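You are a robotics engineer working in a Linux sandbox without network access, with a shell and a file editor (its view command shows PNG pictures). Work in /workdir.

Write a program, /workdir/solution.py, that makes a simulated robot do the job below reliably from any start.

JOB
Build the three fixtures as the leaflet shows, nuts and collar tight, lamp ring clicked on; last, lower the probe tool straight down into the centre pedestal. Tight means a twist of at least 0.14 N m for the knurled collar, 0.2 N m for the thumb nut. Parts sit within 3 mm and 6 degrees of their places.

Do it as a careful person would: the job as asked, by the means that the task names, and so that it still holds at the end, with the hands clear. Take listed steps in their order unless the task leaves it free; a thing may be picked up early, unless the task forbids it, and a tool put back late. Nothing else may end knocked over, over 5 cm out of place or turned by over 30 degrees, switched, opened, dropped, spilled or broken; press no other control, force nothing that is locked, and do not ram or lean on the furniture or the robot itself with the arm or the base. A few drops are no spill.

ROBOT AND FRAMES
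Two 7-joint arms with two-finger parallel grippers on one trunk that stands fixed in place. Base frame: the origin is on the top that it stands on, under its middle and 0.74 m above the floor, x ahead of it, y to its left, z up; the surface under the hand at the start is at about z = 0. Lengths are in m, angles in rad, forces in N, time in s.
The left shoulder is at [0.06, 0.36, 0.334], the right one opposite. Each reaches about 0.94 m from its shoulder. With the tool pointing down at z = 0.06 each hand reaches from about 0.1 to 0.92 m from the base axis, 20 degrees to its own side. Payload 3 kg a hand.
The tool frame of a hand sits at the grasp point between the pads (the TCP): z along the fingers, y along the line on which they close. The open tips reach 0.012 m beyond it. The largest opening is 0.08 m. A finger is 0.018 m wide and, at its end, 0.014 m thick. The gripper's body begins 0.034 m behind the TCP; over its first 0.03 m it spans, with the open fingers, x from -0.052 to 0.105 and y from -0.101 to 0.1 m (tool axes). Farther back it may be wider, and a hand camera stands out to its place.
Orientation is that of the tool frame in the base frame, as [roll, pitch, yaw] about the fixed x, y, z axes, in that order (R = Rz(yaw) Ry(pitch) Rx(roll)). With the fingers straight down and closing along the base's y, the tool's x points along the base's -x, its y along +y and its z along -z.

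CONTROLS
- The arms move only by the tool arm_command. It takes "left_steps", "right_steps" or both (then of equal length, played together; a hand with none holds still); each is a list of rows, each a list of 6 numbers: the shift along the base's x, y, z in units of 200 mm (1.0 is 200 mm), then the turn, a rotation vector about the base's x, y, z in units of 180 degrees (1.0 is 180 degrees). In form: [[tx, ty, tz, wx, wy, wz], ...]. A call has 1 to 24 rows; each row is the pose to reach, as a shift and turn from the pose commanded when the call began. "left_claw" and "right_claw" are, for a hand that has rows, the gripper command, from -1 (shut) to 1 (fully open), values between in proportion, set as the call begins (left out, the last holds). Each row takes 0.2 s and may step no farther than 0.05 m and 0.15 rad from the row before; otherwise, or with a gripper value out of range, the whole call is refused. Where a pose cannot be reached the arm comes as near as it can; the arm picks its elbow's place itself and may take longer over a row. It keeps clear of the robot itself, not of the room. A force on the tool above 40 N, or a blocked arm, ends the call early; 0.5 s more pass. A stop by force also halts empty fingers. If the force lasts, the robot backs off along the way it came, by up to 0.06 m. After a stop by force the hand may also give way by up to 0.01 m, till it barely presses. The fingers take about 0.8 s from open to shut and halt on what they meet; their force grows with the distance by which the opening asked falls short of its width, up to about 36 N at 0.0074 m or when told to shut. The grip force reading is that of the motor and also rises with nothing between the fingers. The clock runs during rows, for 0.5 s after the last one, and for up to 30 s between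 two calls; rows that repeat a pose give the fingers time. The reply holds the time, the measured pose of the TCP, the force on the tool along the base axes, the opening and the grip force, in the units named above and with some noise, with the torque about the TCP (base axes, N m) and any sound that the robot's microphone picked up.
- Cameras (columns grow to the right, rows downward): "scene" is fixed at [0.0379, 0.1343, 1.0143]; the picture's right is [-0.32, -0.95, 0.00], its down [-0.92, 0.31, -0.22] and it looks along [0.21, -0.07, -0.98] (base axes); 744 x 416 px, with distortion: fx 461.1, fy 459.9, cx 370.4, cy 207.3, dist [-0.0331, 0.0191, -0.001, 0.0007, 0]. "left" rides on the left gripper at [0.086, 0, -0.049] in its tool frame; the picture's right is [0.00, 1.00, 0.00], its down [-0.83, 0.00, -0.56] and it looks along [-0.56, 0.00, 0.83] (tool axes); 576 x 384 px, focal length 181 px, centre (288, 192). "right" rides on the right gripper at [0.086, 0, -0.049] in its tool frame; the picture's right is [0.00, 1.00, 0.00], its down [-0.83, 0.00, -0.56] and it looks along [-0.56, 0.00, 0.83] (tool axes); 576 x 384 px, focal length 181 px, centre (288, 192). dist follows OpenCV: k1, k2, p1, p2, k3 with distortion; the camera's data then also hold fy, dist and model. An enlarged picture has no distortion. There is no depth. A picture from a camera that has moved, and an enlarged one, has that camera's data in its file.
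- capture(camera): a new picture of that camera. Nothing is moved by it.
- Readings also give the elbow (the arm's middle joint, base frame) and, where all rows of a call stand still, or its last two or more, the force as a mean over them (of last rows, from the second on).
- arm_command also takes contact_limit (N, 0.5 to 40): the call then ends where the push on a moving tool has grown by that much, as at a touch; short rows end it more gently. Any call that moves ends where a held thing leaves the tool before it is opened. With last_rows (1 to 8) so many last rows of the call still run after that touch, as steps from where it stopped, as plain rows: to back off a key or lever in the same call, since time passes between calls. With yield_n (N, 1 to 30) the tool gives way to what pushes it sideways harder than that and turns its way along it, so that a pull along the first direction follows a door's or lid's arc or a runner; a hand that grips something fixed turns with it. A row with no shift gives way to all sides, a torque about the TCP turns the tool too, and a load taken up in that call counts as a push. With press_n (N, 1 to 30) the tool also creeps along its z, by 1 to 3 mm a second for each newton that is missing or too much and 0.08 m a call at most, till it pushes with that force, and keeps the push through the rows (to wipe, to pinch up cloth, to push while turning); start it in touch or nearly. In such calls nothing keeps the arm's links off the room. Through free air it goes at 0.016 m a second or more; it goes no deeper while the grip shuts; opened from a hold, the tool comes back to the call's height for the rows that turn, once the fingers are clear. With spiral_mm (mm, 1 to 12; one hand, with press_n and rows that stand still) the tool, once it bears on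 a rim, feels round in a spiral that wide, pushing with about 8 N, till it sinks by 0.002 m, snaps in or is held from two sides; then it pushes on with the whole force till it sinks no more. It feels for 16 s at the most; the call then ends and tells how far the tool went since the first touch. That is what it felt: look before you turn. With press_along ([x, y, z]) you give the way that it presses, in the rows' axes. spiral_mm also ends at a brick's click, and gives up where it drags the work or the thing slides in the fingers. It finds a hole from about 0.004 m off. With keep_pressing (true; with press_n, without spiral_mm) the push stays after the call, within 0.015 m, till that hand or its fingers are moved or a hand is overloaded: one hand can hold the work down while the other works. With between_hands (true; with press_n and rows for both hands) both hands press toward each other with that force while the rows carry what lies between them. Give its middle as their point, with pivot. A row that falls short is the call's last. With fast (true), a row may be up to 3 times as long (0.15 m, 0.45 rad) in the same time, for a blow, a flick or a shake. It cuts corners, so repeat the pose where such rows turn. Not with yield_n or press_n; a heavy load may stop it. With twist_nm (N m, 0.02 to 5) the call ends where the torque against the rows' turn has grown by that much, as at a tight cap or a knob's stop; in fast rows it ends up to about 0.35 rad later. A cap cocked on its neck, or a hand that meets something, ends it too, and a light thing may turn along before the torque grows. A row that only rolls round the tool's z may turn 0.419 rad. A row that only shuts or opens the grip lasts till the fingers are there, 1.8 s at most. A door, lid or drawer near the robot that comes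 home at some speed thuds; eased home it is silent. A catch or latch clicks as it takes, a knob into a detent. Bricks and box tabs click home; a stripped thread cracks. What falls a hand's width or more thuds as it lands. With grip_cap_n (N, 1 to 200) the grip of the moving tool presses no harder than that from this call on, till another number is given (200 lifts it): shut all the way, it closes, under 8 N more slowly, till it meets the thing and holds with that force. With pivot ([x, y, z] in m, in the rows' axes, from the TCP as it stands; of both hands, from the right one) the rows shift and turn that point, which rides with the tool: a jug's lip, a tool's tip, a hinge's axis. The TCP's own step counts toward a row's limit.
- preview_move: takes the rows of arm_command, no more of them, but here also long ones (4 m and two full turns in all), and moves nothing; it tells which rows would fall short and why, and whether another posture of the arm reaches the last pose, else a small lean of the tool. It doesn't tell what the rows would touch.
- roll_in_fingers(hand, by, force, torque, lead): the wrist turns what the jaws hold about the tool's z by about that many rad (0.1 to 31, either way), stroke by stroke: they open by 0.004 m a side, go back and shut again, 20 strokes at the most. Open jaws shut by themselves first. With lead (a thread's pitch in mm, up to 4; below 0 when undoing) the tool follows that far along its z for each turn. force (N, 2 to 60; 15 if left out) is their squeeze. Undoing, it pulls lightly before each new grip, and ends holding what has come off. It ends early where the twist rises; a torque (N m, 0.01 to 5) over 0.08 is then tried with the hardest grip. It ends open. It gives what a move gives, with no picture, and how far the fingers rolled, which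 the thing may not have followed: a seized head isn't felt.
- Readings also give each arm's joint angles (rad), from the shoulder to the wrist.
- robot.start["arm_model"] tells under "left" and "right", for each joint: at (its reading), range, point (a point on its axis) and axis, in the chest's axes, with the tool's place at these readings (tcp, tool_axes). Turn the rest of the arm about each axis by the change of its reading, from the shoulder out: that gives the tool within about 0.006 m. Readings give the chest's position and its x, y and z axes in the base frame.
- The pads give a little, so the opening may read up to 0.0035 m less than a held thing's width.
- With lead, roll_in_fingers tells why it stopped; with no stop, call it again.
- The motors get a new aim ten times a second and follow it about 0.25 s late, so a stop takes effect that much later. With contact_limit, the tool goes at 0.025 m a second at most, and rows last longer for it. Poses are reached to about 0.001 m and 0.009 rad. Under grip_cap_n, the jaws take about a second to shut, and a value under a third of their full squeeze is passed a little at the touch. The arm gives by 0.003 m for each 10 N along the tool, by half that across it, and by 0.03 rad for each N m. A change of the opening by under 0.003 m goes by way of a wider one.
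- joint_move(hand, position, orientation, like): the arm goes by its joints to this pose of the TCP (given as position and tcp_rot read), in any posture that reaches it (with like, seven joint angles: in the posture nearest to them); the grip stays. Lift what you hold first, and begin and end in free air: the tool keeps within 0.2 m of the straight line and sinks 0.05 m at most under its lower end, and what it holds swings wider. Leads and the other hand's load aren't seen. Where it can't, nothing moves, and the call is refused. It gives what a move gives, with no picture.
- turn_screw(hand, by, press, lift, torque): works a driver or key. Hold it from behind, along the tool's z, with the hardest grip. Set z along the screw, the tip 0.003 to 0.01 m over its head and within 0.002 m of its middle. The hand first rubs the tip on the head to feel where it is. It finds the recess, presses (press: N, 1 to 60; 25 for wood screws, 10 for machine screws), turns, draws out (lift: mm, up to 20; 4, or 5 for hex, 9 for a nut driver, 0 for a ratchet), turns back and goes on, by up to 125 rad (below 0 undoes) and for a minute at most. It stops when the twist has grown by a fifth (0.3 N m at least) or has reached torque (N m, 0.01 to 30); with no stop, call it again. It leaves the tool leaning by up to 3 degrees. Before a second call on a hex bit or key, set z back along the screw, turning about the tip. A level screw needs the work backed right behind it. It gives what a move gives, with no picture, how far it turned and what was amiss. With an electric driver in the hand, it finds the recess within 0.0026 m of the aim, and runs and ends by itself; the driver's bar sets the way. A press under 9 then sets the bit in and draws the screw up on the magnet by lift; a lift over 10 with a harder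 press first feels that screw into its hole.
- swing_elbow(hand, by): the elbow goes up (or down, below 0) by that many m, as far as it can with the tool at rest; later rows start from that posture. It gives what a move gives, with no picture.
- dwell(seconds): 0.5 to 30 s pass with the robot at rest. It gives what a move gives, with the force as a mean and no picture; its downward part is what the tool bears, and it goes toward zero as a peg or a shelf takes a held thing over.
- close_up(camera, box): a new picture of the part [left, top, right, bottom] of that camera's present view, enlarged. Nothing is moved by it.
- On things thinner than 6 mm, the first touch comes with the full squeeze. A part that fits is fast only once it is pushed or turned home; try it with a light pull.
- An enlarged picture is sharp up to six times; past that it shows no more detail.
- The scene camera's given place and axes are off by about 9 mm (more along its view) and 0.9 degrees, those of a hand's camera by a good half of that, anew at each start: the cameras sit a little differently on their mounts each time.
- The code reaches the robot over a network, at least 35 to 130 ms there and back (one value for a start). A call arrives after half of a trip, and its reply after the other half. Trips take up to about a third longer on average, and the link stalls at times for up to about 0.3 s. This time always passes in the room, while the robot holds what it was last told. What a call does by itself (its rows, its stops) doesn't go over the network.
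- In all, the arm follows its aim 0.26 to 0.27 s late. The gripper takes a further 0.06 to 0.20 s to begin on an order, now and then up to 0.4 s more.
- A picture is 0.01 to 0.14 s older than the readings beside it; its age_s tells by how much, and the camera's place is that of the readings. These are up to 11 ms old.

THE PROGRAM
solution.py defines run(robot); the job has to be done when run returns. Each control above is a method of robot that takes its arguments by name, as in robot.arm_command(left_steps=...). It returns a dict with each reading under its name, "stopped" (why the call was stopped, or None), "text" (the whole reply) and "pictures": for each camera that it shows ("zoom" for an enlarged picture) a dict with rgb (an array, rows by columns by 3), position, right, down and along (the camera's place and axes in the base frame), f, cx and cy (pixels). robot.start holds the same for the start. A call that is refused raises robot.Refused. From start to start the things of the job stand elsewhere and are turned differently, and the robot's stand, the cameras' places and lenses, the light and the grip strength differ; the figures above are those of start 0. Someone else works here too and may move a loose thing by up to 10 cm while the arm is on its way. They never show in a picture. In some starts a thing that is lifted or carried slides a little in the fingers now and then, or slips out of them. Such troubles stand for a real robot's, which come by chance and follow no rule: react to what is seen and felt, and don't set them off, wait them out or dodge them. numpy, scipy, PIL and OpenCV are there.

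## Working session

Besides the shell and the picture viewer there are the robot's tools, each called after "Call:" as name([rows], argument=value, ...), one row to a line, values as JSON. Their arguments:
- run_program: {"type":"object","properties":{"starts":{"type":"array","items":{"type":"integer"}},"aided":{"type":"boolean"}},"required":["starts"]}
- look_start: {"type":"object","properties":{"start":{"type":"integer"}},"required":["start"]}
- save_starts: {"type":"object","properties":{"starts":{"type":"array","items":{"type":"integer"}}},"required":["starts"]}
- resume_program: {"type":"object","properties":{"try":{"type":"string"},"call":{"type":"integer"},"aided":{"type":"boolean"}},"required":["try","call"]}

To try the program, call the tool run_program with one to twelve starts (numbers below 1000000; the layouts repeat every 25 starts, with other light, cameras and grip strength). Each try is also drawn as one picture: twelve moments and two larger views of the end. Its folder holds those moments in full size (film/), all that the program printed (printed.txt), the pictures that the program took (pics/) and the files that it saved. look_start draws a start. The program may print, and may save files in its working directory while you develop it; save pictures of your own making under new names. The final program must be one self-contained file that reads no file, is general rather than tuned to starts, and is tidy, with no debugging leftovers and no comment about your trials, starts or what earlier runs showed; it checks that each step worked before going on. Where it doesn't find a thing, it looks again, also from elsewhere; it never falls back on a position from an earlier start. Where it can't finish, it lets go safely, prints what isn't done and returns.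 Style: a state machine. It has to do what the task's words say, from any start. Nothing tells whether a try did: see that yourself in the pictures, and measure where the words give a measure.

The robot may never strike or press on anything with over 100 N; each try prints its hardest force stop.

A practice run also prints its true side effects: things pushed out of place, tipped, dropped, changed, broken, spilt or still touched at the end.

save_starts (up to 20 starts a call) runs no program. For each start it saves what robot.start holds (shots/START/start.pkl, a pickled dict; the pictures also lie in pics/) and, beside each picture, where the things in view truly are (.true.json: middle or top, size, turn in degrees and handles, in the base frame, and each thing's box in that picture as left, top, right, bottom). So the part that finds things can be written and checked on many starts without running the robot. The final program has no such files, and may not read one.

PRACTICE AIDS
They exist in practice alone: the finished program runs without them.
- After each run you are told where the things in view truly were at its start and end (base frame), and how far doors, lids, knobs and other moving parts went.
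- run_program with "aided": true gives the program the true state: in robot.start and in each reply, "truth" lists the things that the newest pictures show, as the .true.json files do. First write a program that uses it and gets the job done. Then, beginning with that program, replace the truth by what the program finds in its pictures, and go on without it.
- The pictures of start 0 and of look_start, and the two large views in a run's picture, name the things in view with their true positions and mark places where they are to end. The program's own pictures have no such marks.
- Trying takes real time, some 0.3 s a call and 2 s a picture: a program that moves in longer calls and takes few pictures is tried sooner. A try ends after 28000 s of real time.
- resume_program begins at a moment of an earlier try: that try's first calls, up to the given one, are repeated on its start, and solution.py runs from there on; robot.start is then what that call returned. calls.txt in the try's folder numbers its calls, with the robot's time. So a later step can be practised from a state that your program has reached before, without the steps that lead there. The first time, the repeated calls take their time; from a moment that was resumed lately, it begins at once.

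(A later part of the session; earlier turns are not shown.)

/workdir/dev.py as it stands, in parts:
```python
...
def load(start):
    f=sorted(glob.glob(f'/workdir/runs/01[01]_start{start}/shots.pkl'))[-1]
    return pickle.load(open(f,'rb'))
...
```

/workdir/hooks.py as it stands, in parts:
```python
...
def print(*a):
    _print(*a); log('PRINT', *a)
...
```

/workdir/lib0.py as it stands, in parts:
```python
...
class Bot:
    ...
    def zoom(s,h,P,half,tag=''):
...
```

View /workdir/runs/060_start33/film.png

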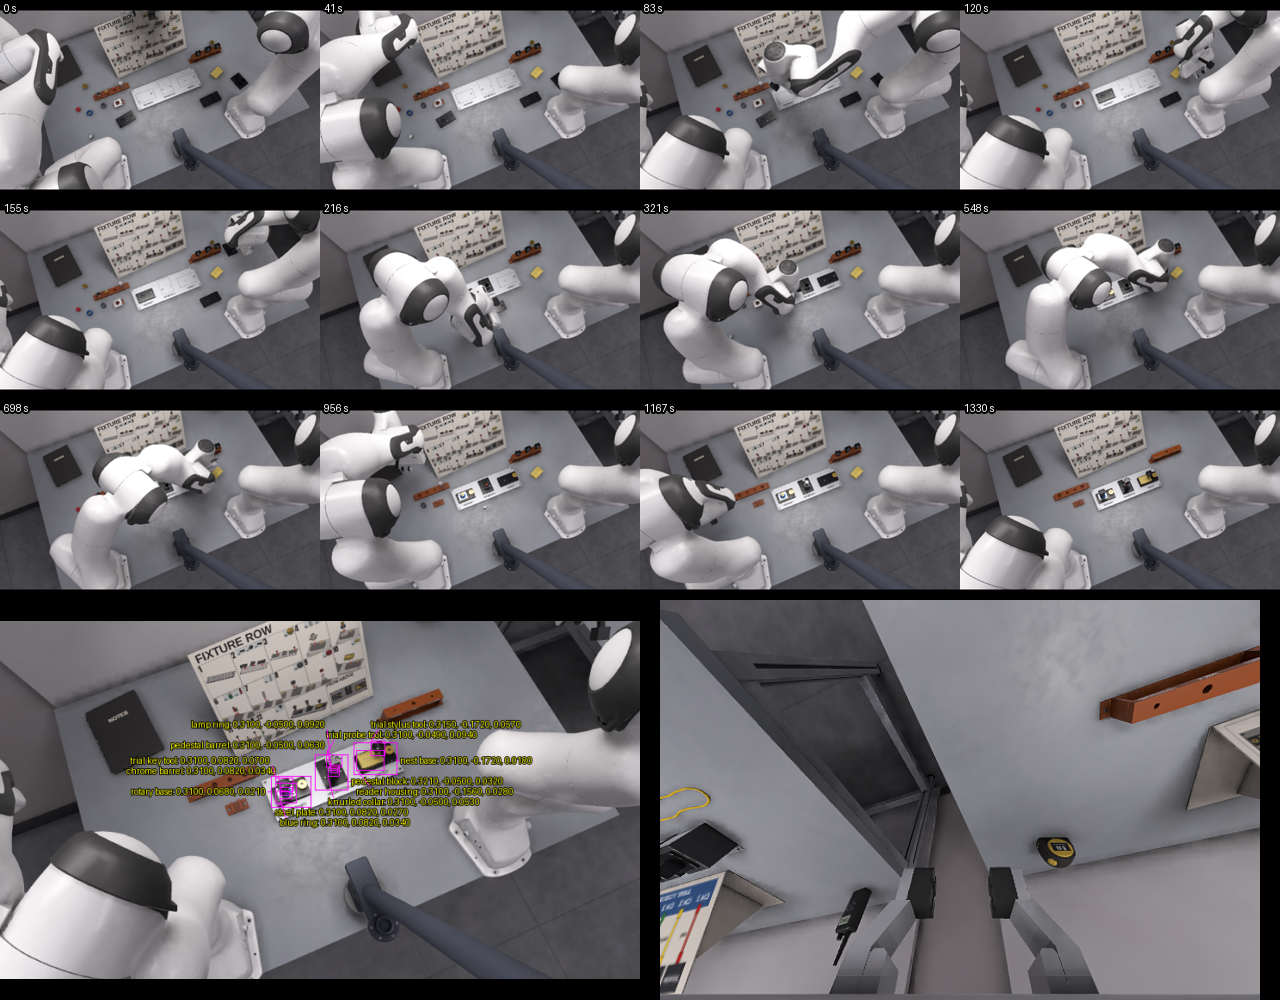

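View /workdir/runs/060_start34/film.png

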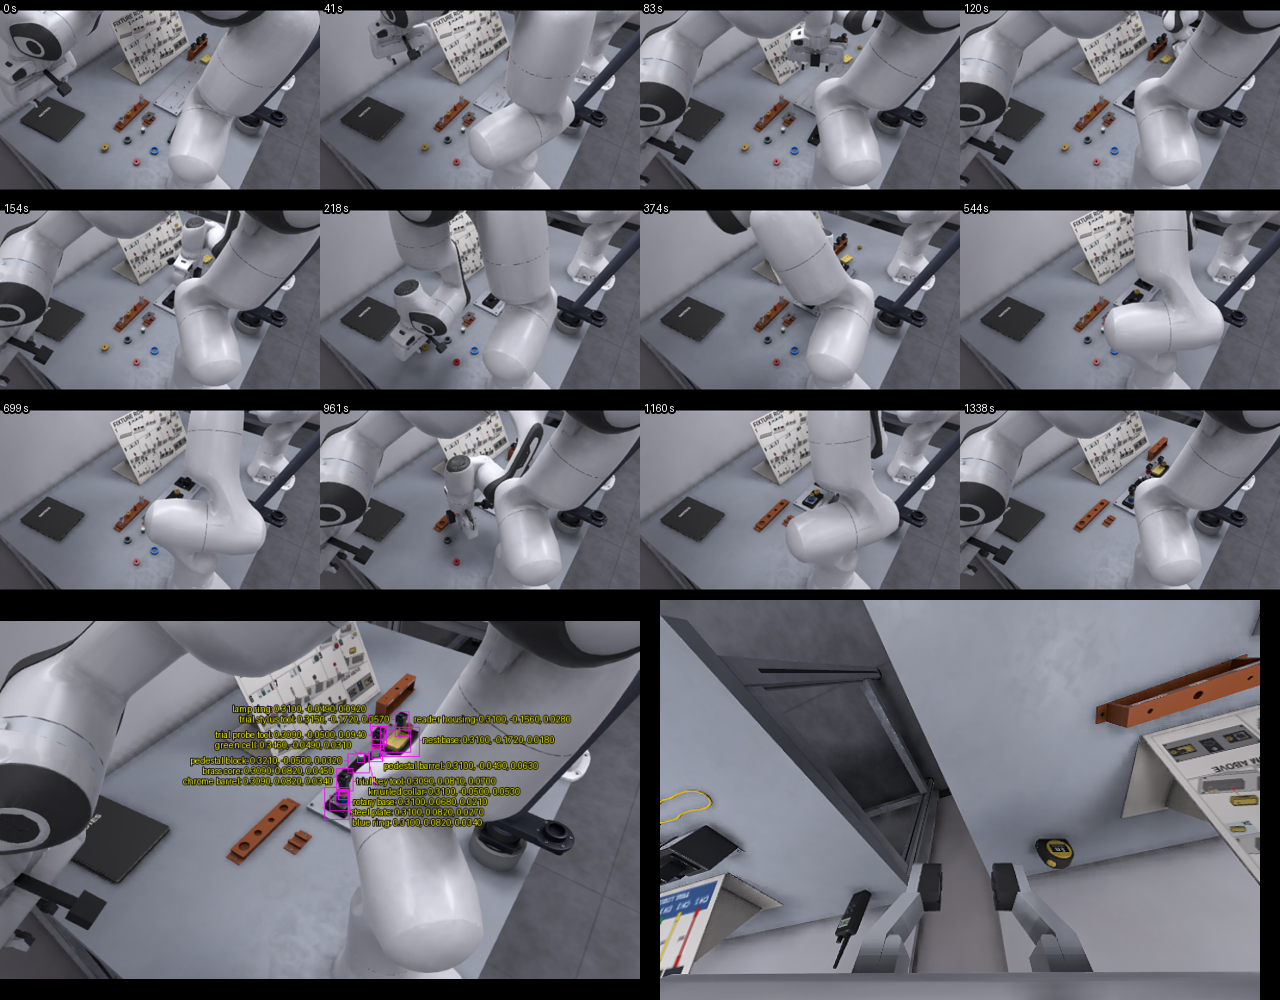

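View /workdir/runs/060_start35/film.png

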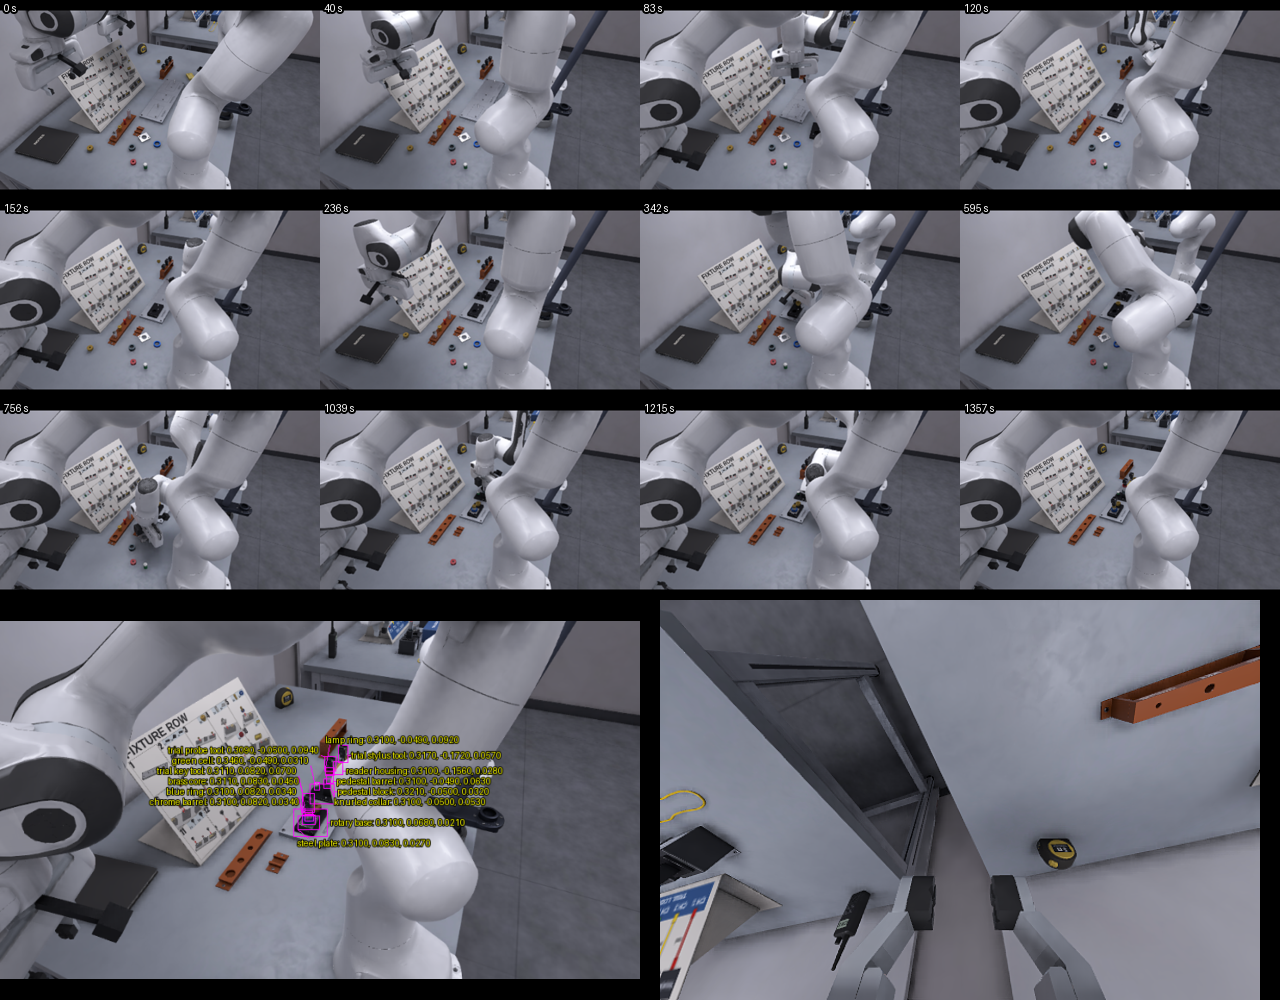

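```bash
cd /workdir && for d in runs/055_start25 runs/055_start27 runs/055_start38 runs/059_start26 runs/059_start28 runs/059_start29 runs/059_start30 runs/060_start33 runs/060_start34 runs/060_start35; do echo "== $d"; ls $d/film | tr '\n' ' '; echo; wc -l $d/printed.txt; tail -n 6 $d/printed.txt | cut -c1-200; done
```

```text
== runs/055_start25
00_0s.png 01_40s.png 02_93s.png 03_133s.png 04_204s.png 05_293s.png 06_406s.png 07_669s.png 08_921s.png 09_1137s.png 10_1327s.png 11_1530s.png 
2 runs/055_start25/printed.txt
first thumb nut: it slipped out of the fingers
steel plate: it slipped out of the fingers
== runs/055_start27
00_0s.png 01_38s.png 02_80s.png 03_114s.png 04_163s.png 05_233s.png 06_400s.png 07_618s.png 08_848s.png 09_1113s.png 10_1236s.png 11_1394s.png 
1 runs/055_start27/printed.txt
reader housing: it slipped out of the fingers
== runs/055_start38
00_0s.png 01_37s.png 02_89s.png 03_114s.png 04_159s.png 05_223s.png 06_348s.png 07_575s.png 08_806s.png 09_944s.png 10_1156s.png 11_1298s.png 
0 runs/055_start38/printed.txt
== runs/059_start26
00_0s.png 01_40s.png 02_100s.png 03_126s.png 04_177s.png 05_251s.png 06_459s.png 07_669s.png 08_927s.png 09_1087s.png 10_1290s.png 11_1442s.png 
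6 runs/059_start26/printed.txt
second thumb nut: it slipped out of the fingers
second thumb nut: the way was blocked
second thumb nut: the way was blocked
pedestal barrel: it slipped out of the fingers
pedestal barrel: it slipped out of the fingers
pedestal barrel: it slipped out of the fingers
== runs/059_start28
00_0s.png 01_25s.png 02_86s.png 03_107s.png 04_152s.png 05_193s.png 06_313s.png 07_451s.png 08_692s.png 09_851s.png 10_1155s.png 11_1280s.png 
1 runs/059_start28/printed.txt
green cell: it is not where it was
== runs/059_start29
00_0s.png 01_40s.png 02_100s.png 03_151s.png 04_214s.png 05_294s.png 06_437s.png 07_706s.png 08_971s.png 09_1134s.png 10_1340s.png 11_1531s.png 
16 runs/059_start29/printed.txt
pedestal barrel: it did not go in
pedestal barrel: it did not go in
pedestal barrel: it did not go in
pedestal barrel: it did not go in
Stopped at the pedestal barrel: it did not go in.
Not done: pedestal barrel, knurled collar, lamp ring, reader housing, key tool, stylus tool, probe tool
== runs/059_start30
00_0s.png 01_23s.png 02_64s.png 03_107s.png 04_154s.png 05_196s.png 06_314s.png 07_442s.png 08_692s.png 09_854s.png 10_1156s.png 11_1262s.png 
1 runs/059_start30/printed.txt
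pedestal block: it slipped out of the fingers
== runs/060_start33
00_0s.png 01_41s.png 02_83s.png 03_120s.png 04_155s.png 05_216s.png 06_321s.png 07_548s.png 08_698s.png 09_956s.png 10_1167s.png 11_1330s.png 
1 runs/060_start33/printed.txt
pedestal block: it is not where it was
== runs/060_start34
00_0s.png 01_41s.png 02_83s.png 03_120s.png 04_154s.png 05_218s.png 06_374s.png 07_544s.png 08_699s.png 09_961s.png 10_1160s.png 11_1338s.png 
0 runs/060_start34/printed.txt
== runs/060_start35
00_0s.png 01_40s.png 02_83s.png 03_120s.png 04_152s.png 05_236s.png 06_342s.png 07_595s.png 08_756s.png 09_1039s.png 10_1215s.png 11_1357s.png 
2 runs/060_start35/printed.txt
first thumb nut: it is not where it was
steel plate: the fingers met something on their way to it
```

```bash
cd /workdir && python3 -c "
from PIL import Image, ImageDraw
runs=['055_start25','055_start27','055_start38','059_start26','059_start28','059_start30']
W=Image.new('RGB',(1920,1620))
for i,r in enumerate(runs):
    im=Image.open(f'runs/{r}/film.png').convert('RGB').crop((0,620,640,980)).resize((960,540),Image.LANCZOS)
    ImageDraw.Draw(im).text((5,5),r,fill=(255,255,255))
    W.paste(im,((i%2)*960,(i//2)*540))
W.save('/tmp/ends_six.png')
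"; for r in 055_start25 055_start27 055_start38 059_start26 059_start28 059_start30 060_start33 060_start34 060_start35; do echo $r $(ls runs/$r/pics | grep -v json | tail -n 4); done
```

```text
055_start25 801_zoom.png 809_zoom.png 812_zoom.png 819_zoom.png
055_start27 735_zoom.png 739_zoom.png 749_zoom.png 754_zoom.png
055_start38 693_zoom.png 697_zoom.png 709_zoom.png 716_zoom.png
059_start26 764_zoom.png 768_zoom.png 777_zoom.png 783_zoom.png
059_start28 657_zoom.png 661_zoom.png 670_zoom.png 675_zoom.png
059_start30 641_zoom.png 645_zoom.png 654_zoom.png 659_zoom.png
060_start33 675_zoom.png 679_zoom.png 688_zoom.png 693_zoom.png
060_start34 688_zoom.png 692_zoom.png 701_zoom.png 706_zoom.png
060_start35 681_zoom.png 685_zoom.png 694_zoom.png 700_zoom.png
```

View /tmp/ends_six.png

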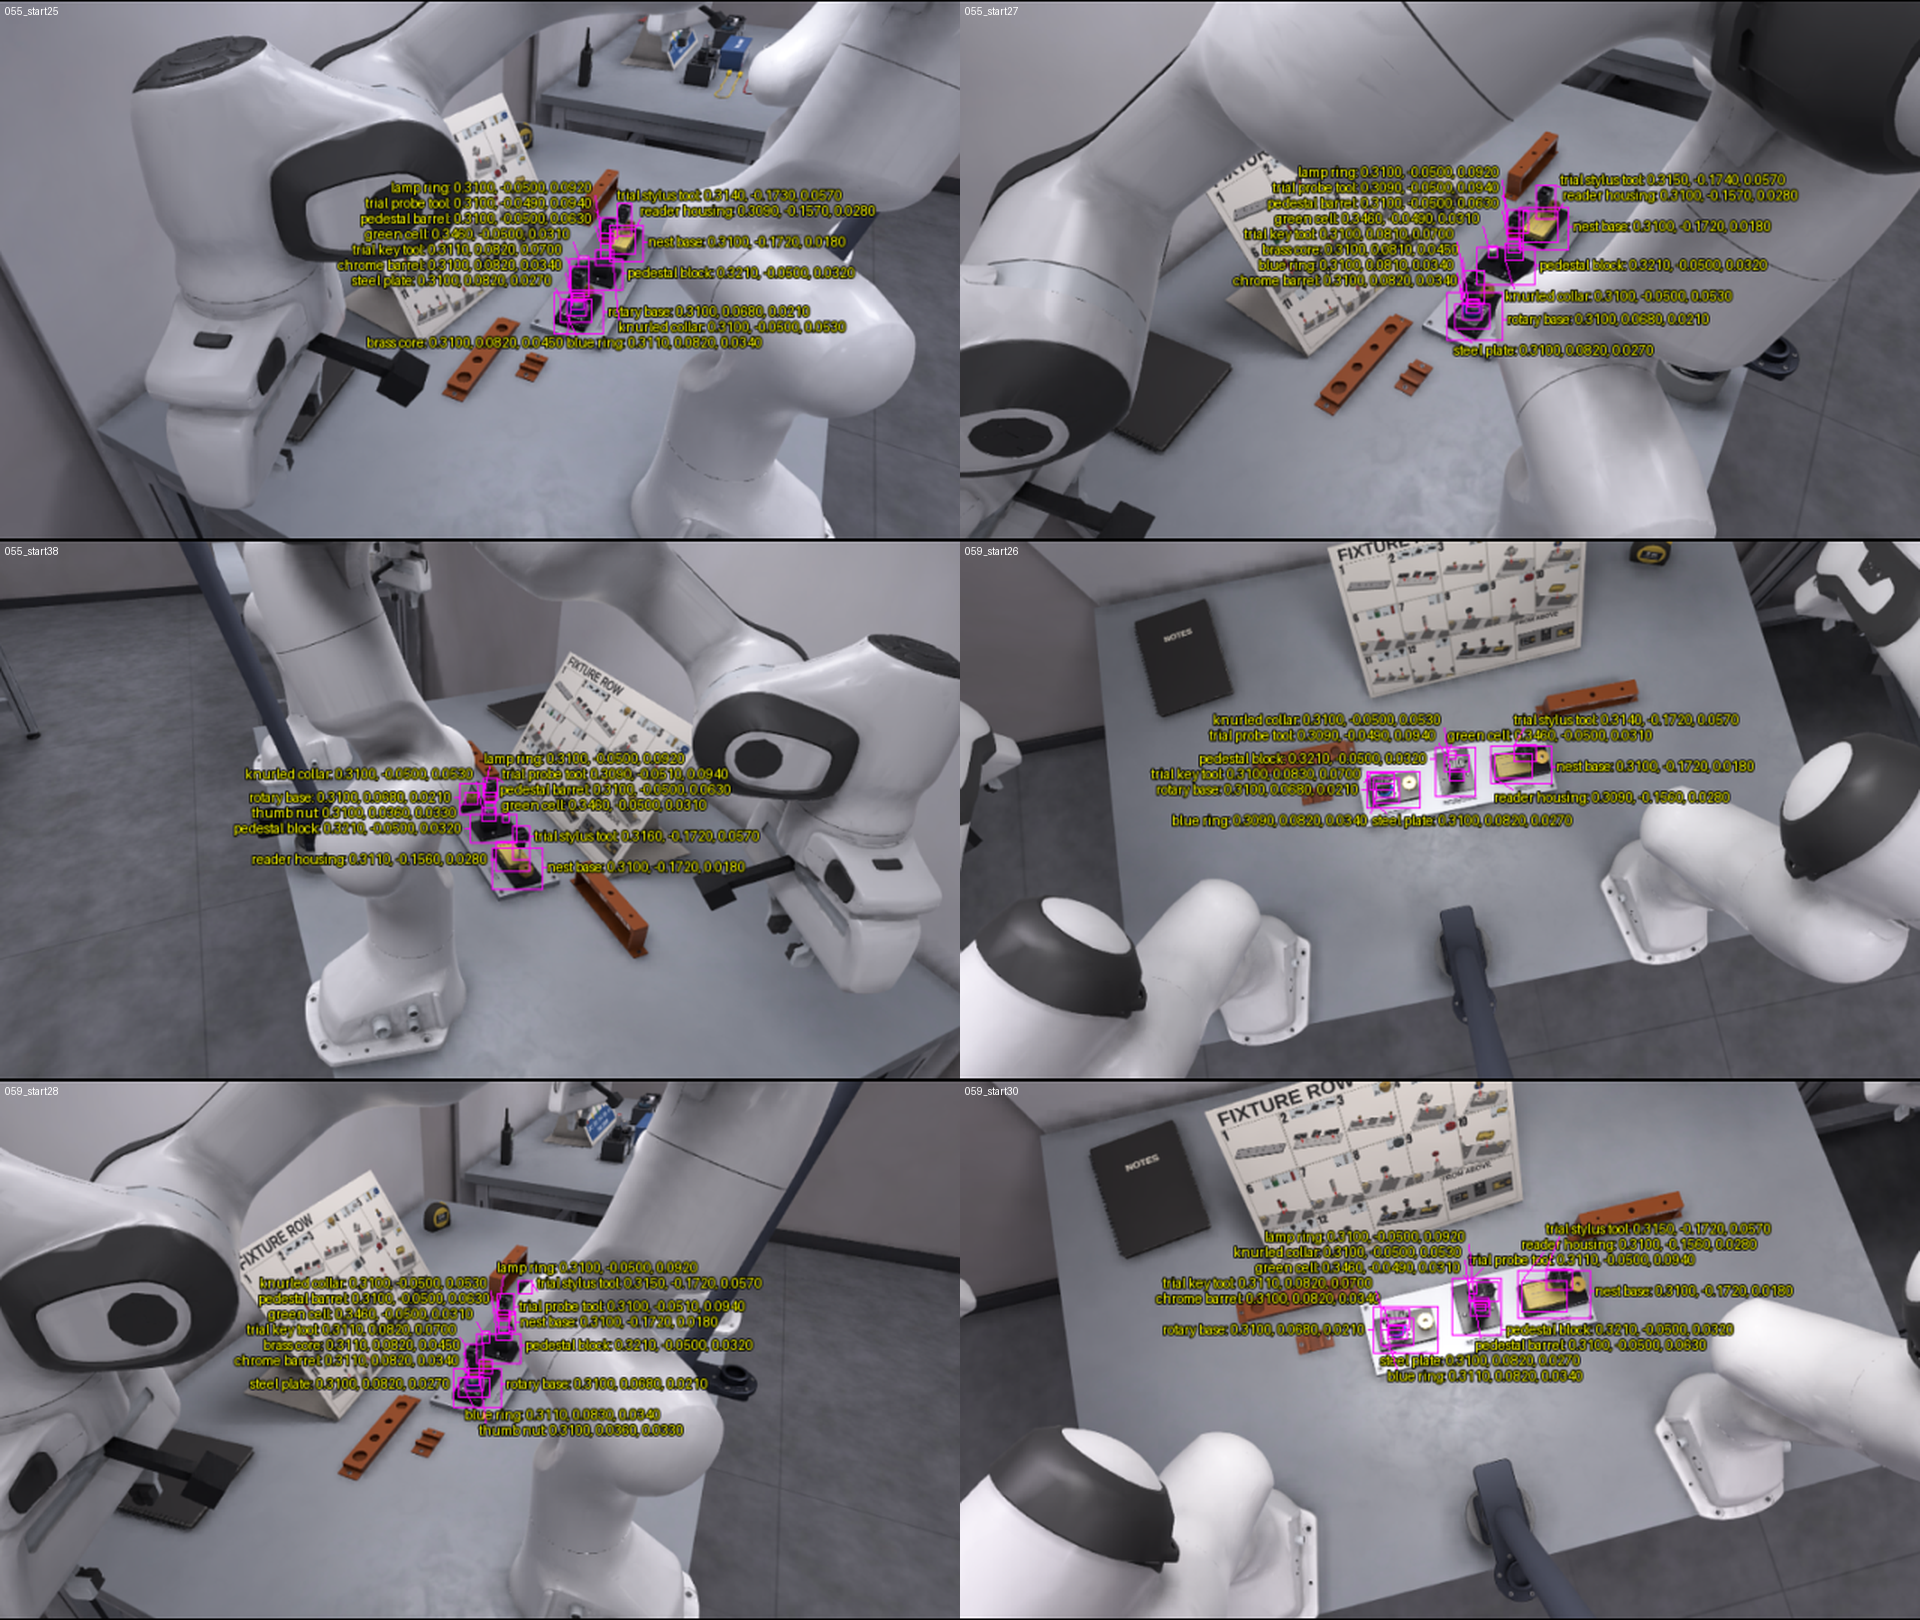

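```bash
cd /workdir && cat > /tmp/m.py <<'E'
import json,glob,numpy as np
from PIL import Image, ImageDraw
runs=['055_start25','055_start27','055_start38','059_start26','059_start28','059_start30','060_start33','060_start34','060_start35']
print(open(sorted(glob.glob('runs/060_start33/pics/*zoom.json'))[-1]).read()[:600])
pts={'nut1':(0.31,0.036,0.036),'pedestal':(0.31,-0.05,0.08),'nut2':(0.31,-0.208,0.03)}
W=Image.new('RGB',(9*210,3*210))
for i,r in enumerate(runs):
    fs=sorted(glob.glob(f'runs/{r}/pics/*.png'))[::-1]
    for j,(n,p) in enumerate(pts.items()):
        for f in fs:
            try: c=json.load(open(f[:-4]+'.json'))
            except Exception: continue
            d=np.array(p)-c['position']; z=d@np.array(c['along'])
            if z<0.03 or np.linalg.norm(d)>0.45: continue
            u=c['cx']+c['f']*(d@np.array(c['right']))/z; v=c['cy']+c['f']*(d@np.array(c['down']))/z
            im=Image.open(f).convert('RGB'); h=c['f']*0.04/z
            if 0.3*h<u<im.width-0.3*h and 0.3*h<v<im.height-0.3*h:
                t=im.crop((int(u-h),int(v-h),int(u+h),int(v+h))).resize((210,210),Image.LANCZOS)
                ImageDraw.Draw(t).text((2,2),f'{r[4:]} {n} {f.split("/")[-1][:3]}',fill=(255,255,0))
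                W.paste(t,(i*210,j*210)); break
W.save('/tmp/ends_close.png')
E
python3 /tmp/m.py
```

```text
{"position": [0.31, -0.1386, 0.2174], "right": [-1.0, 0.0047, 0.0035], "down": [0.0058, 0.8212, 0.5706], "along": [-0.0002, 0.5706, -0.8212], "f": 848.0, "cx": 276.3, "cy": 121.8, "age_s": 0.034}
```

View /tmp/ends_close.png

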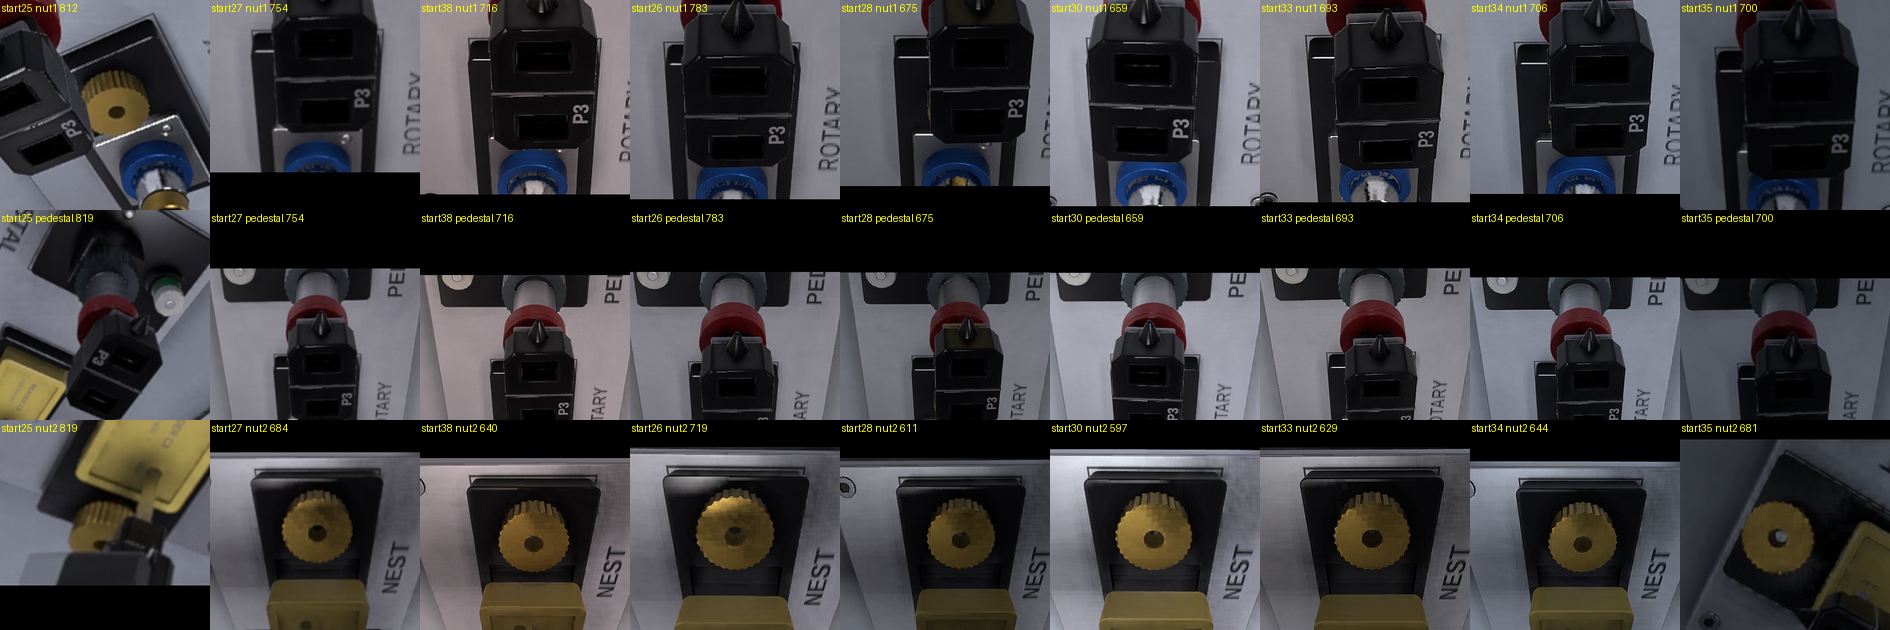

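```bash
cd /workdir && cat > /tmp/m2.py <<'E'
import json,glob,numpy as np
from PIL import Image, ImageDraw
runs=['055_start25','055_start27','055_start38','059_start26','059_start28','059_start30','060_start33','060_start34','060_start35']
p=(0.31,0.036,0.036)
W=Image.new('RGB',(9*210,3*210))
for i,r in enumerate(runs):
    j=0
    for f in sorted(glob.glob(f'runs/{r}/pics/*.png'))[::-1][2:]:
        try: c=json.load(open(f[:-4]+'.json'))
        except Exception: continue
        d=np.array(p)-c['position']; z=d@np.array(c['along'])
        if z<0.03 or np.linalg.norm(d)>0.45: continue
        u=c['cx']+c['f']*(d@np.array(c['right']))/z; v=c['cy']+c['f']*(d@np.array(c['down']))/z
        im=Image.open(f).convert('RGB'); h=c['f']*0.04/z
        if 0.3*h<u<im.width-0.3*h and 0.3*h<v<im.height-0.3*h:
            t=im.crop((int(u-h),int(v-h),int(u+h),int(v+h))).resize((210,210),Image.LANCZOS)
            ImageDraw.Draw(t).text((2,2),f'{r[4:]} {f.split("/")[-1][:3]}',fill=(255,255,0))
            W.paste(t,(i*210,j*210)); j+=1
            if j==3: break
W.save('/tmp/ends_nut1.png')
E
python3 /tmp/m2.py; cmp solution.py runs/060_start35/solution.py && echo "final file = last tried file"
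```

```text
final file = last tried file
```

View /tmp/ends_nut1.png

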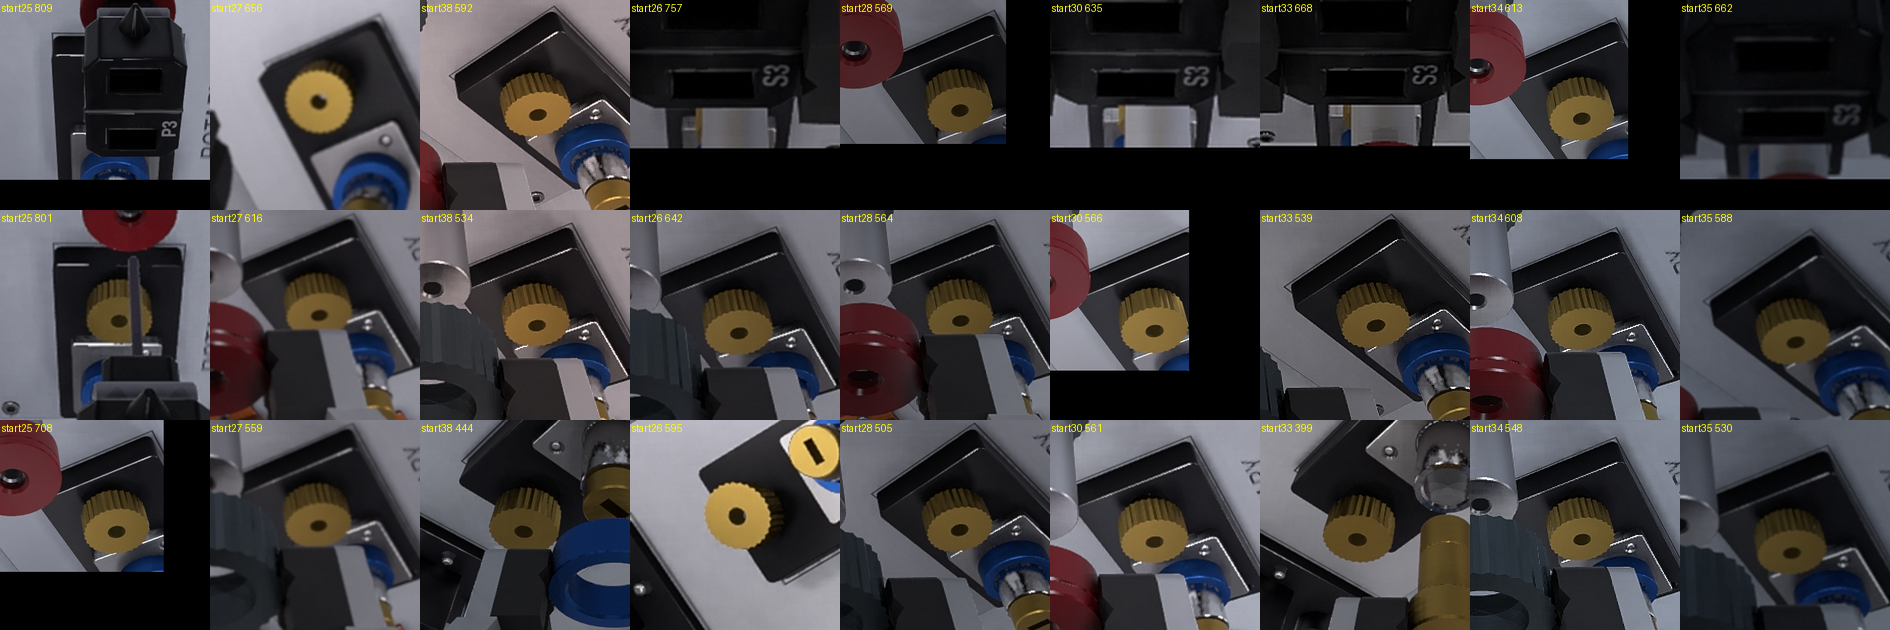

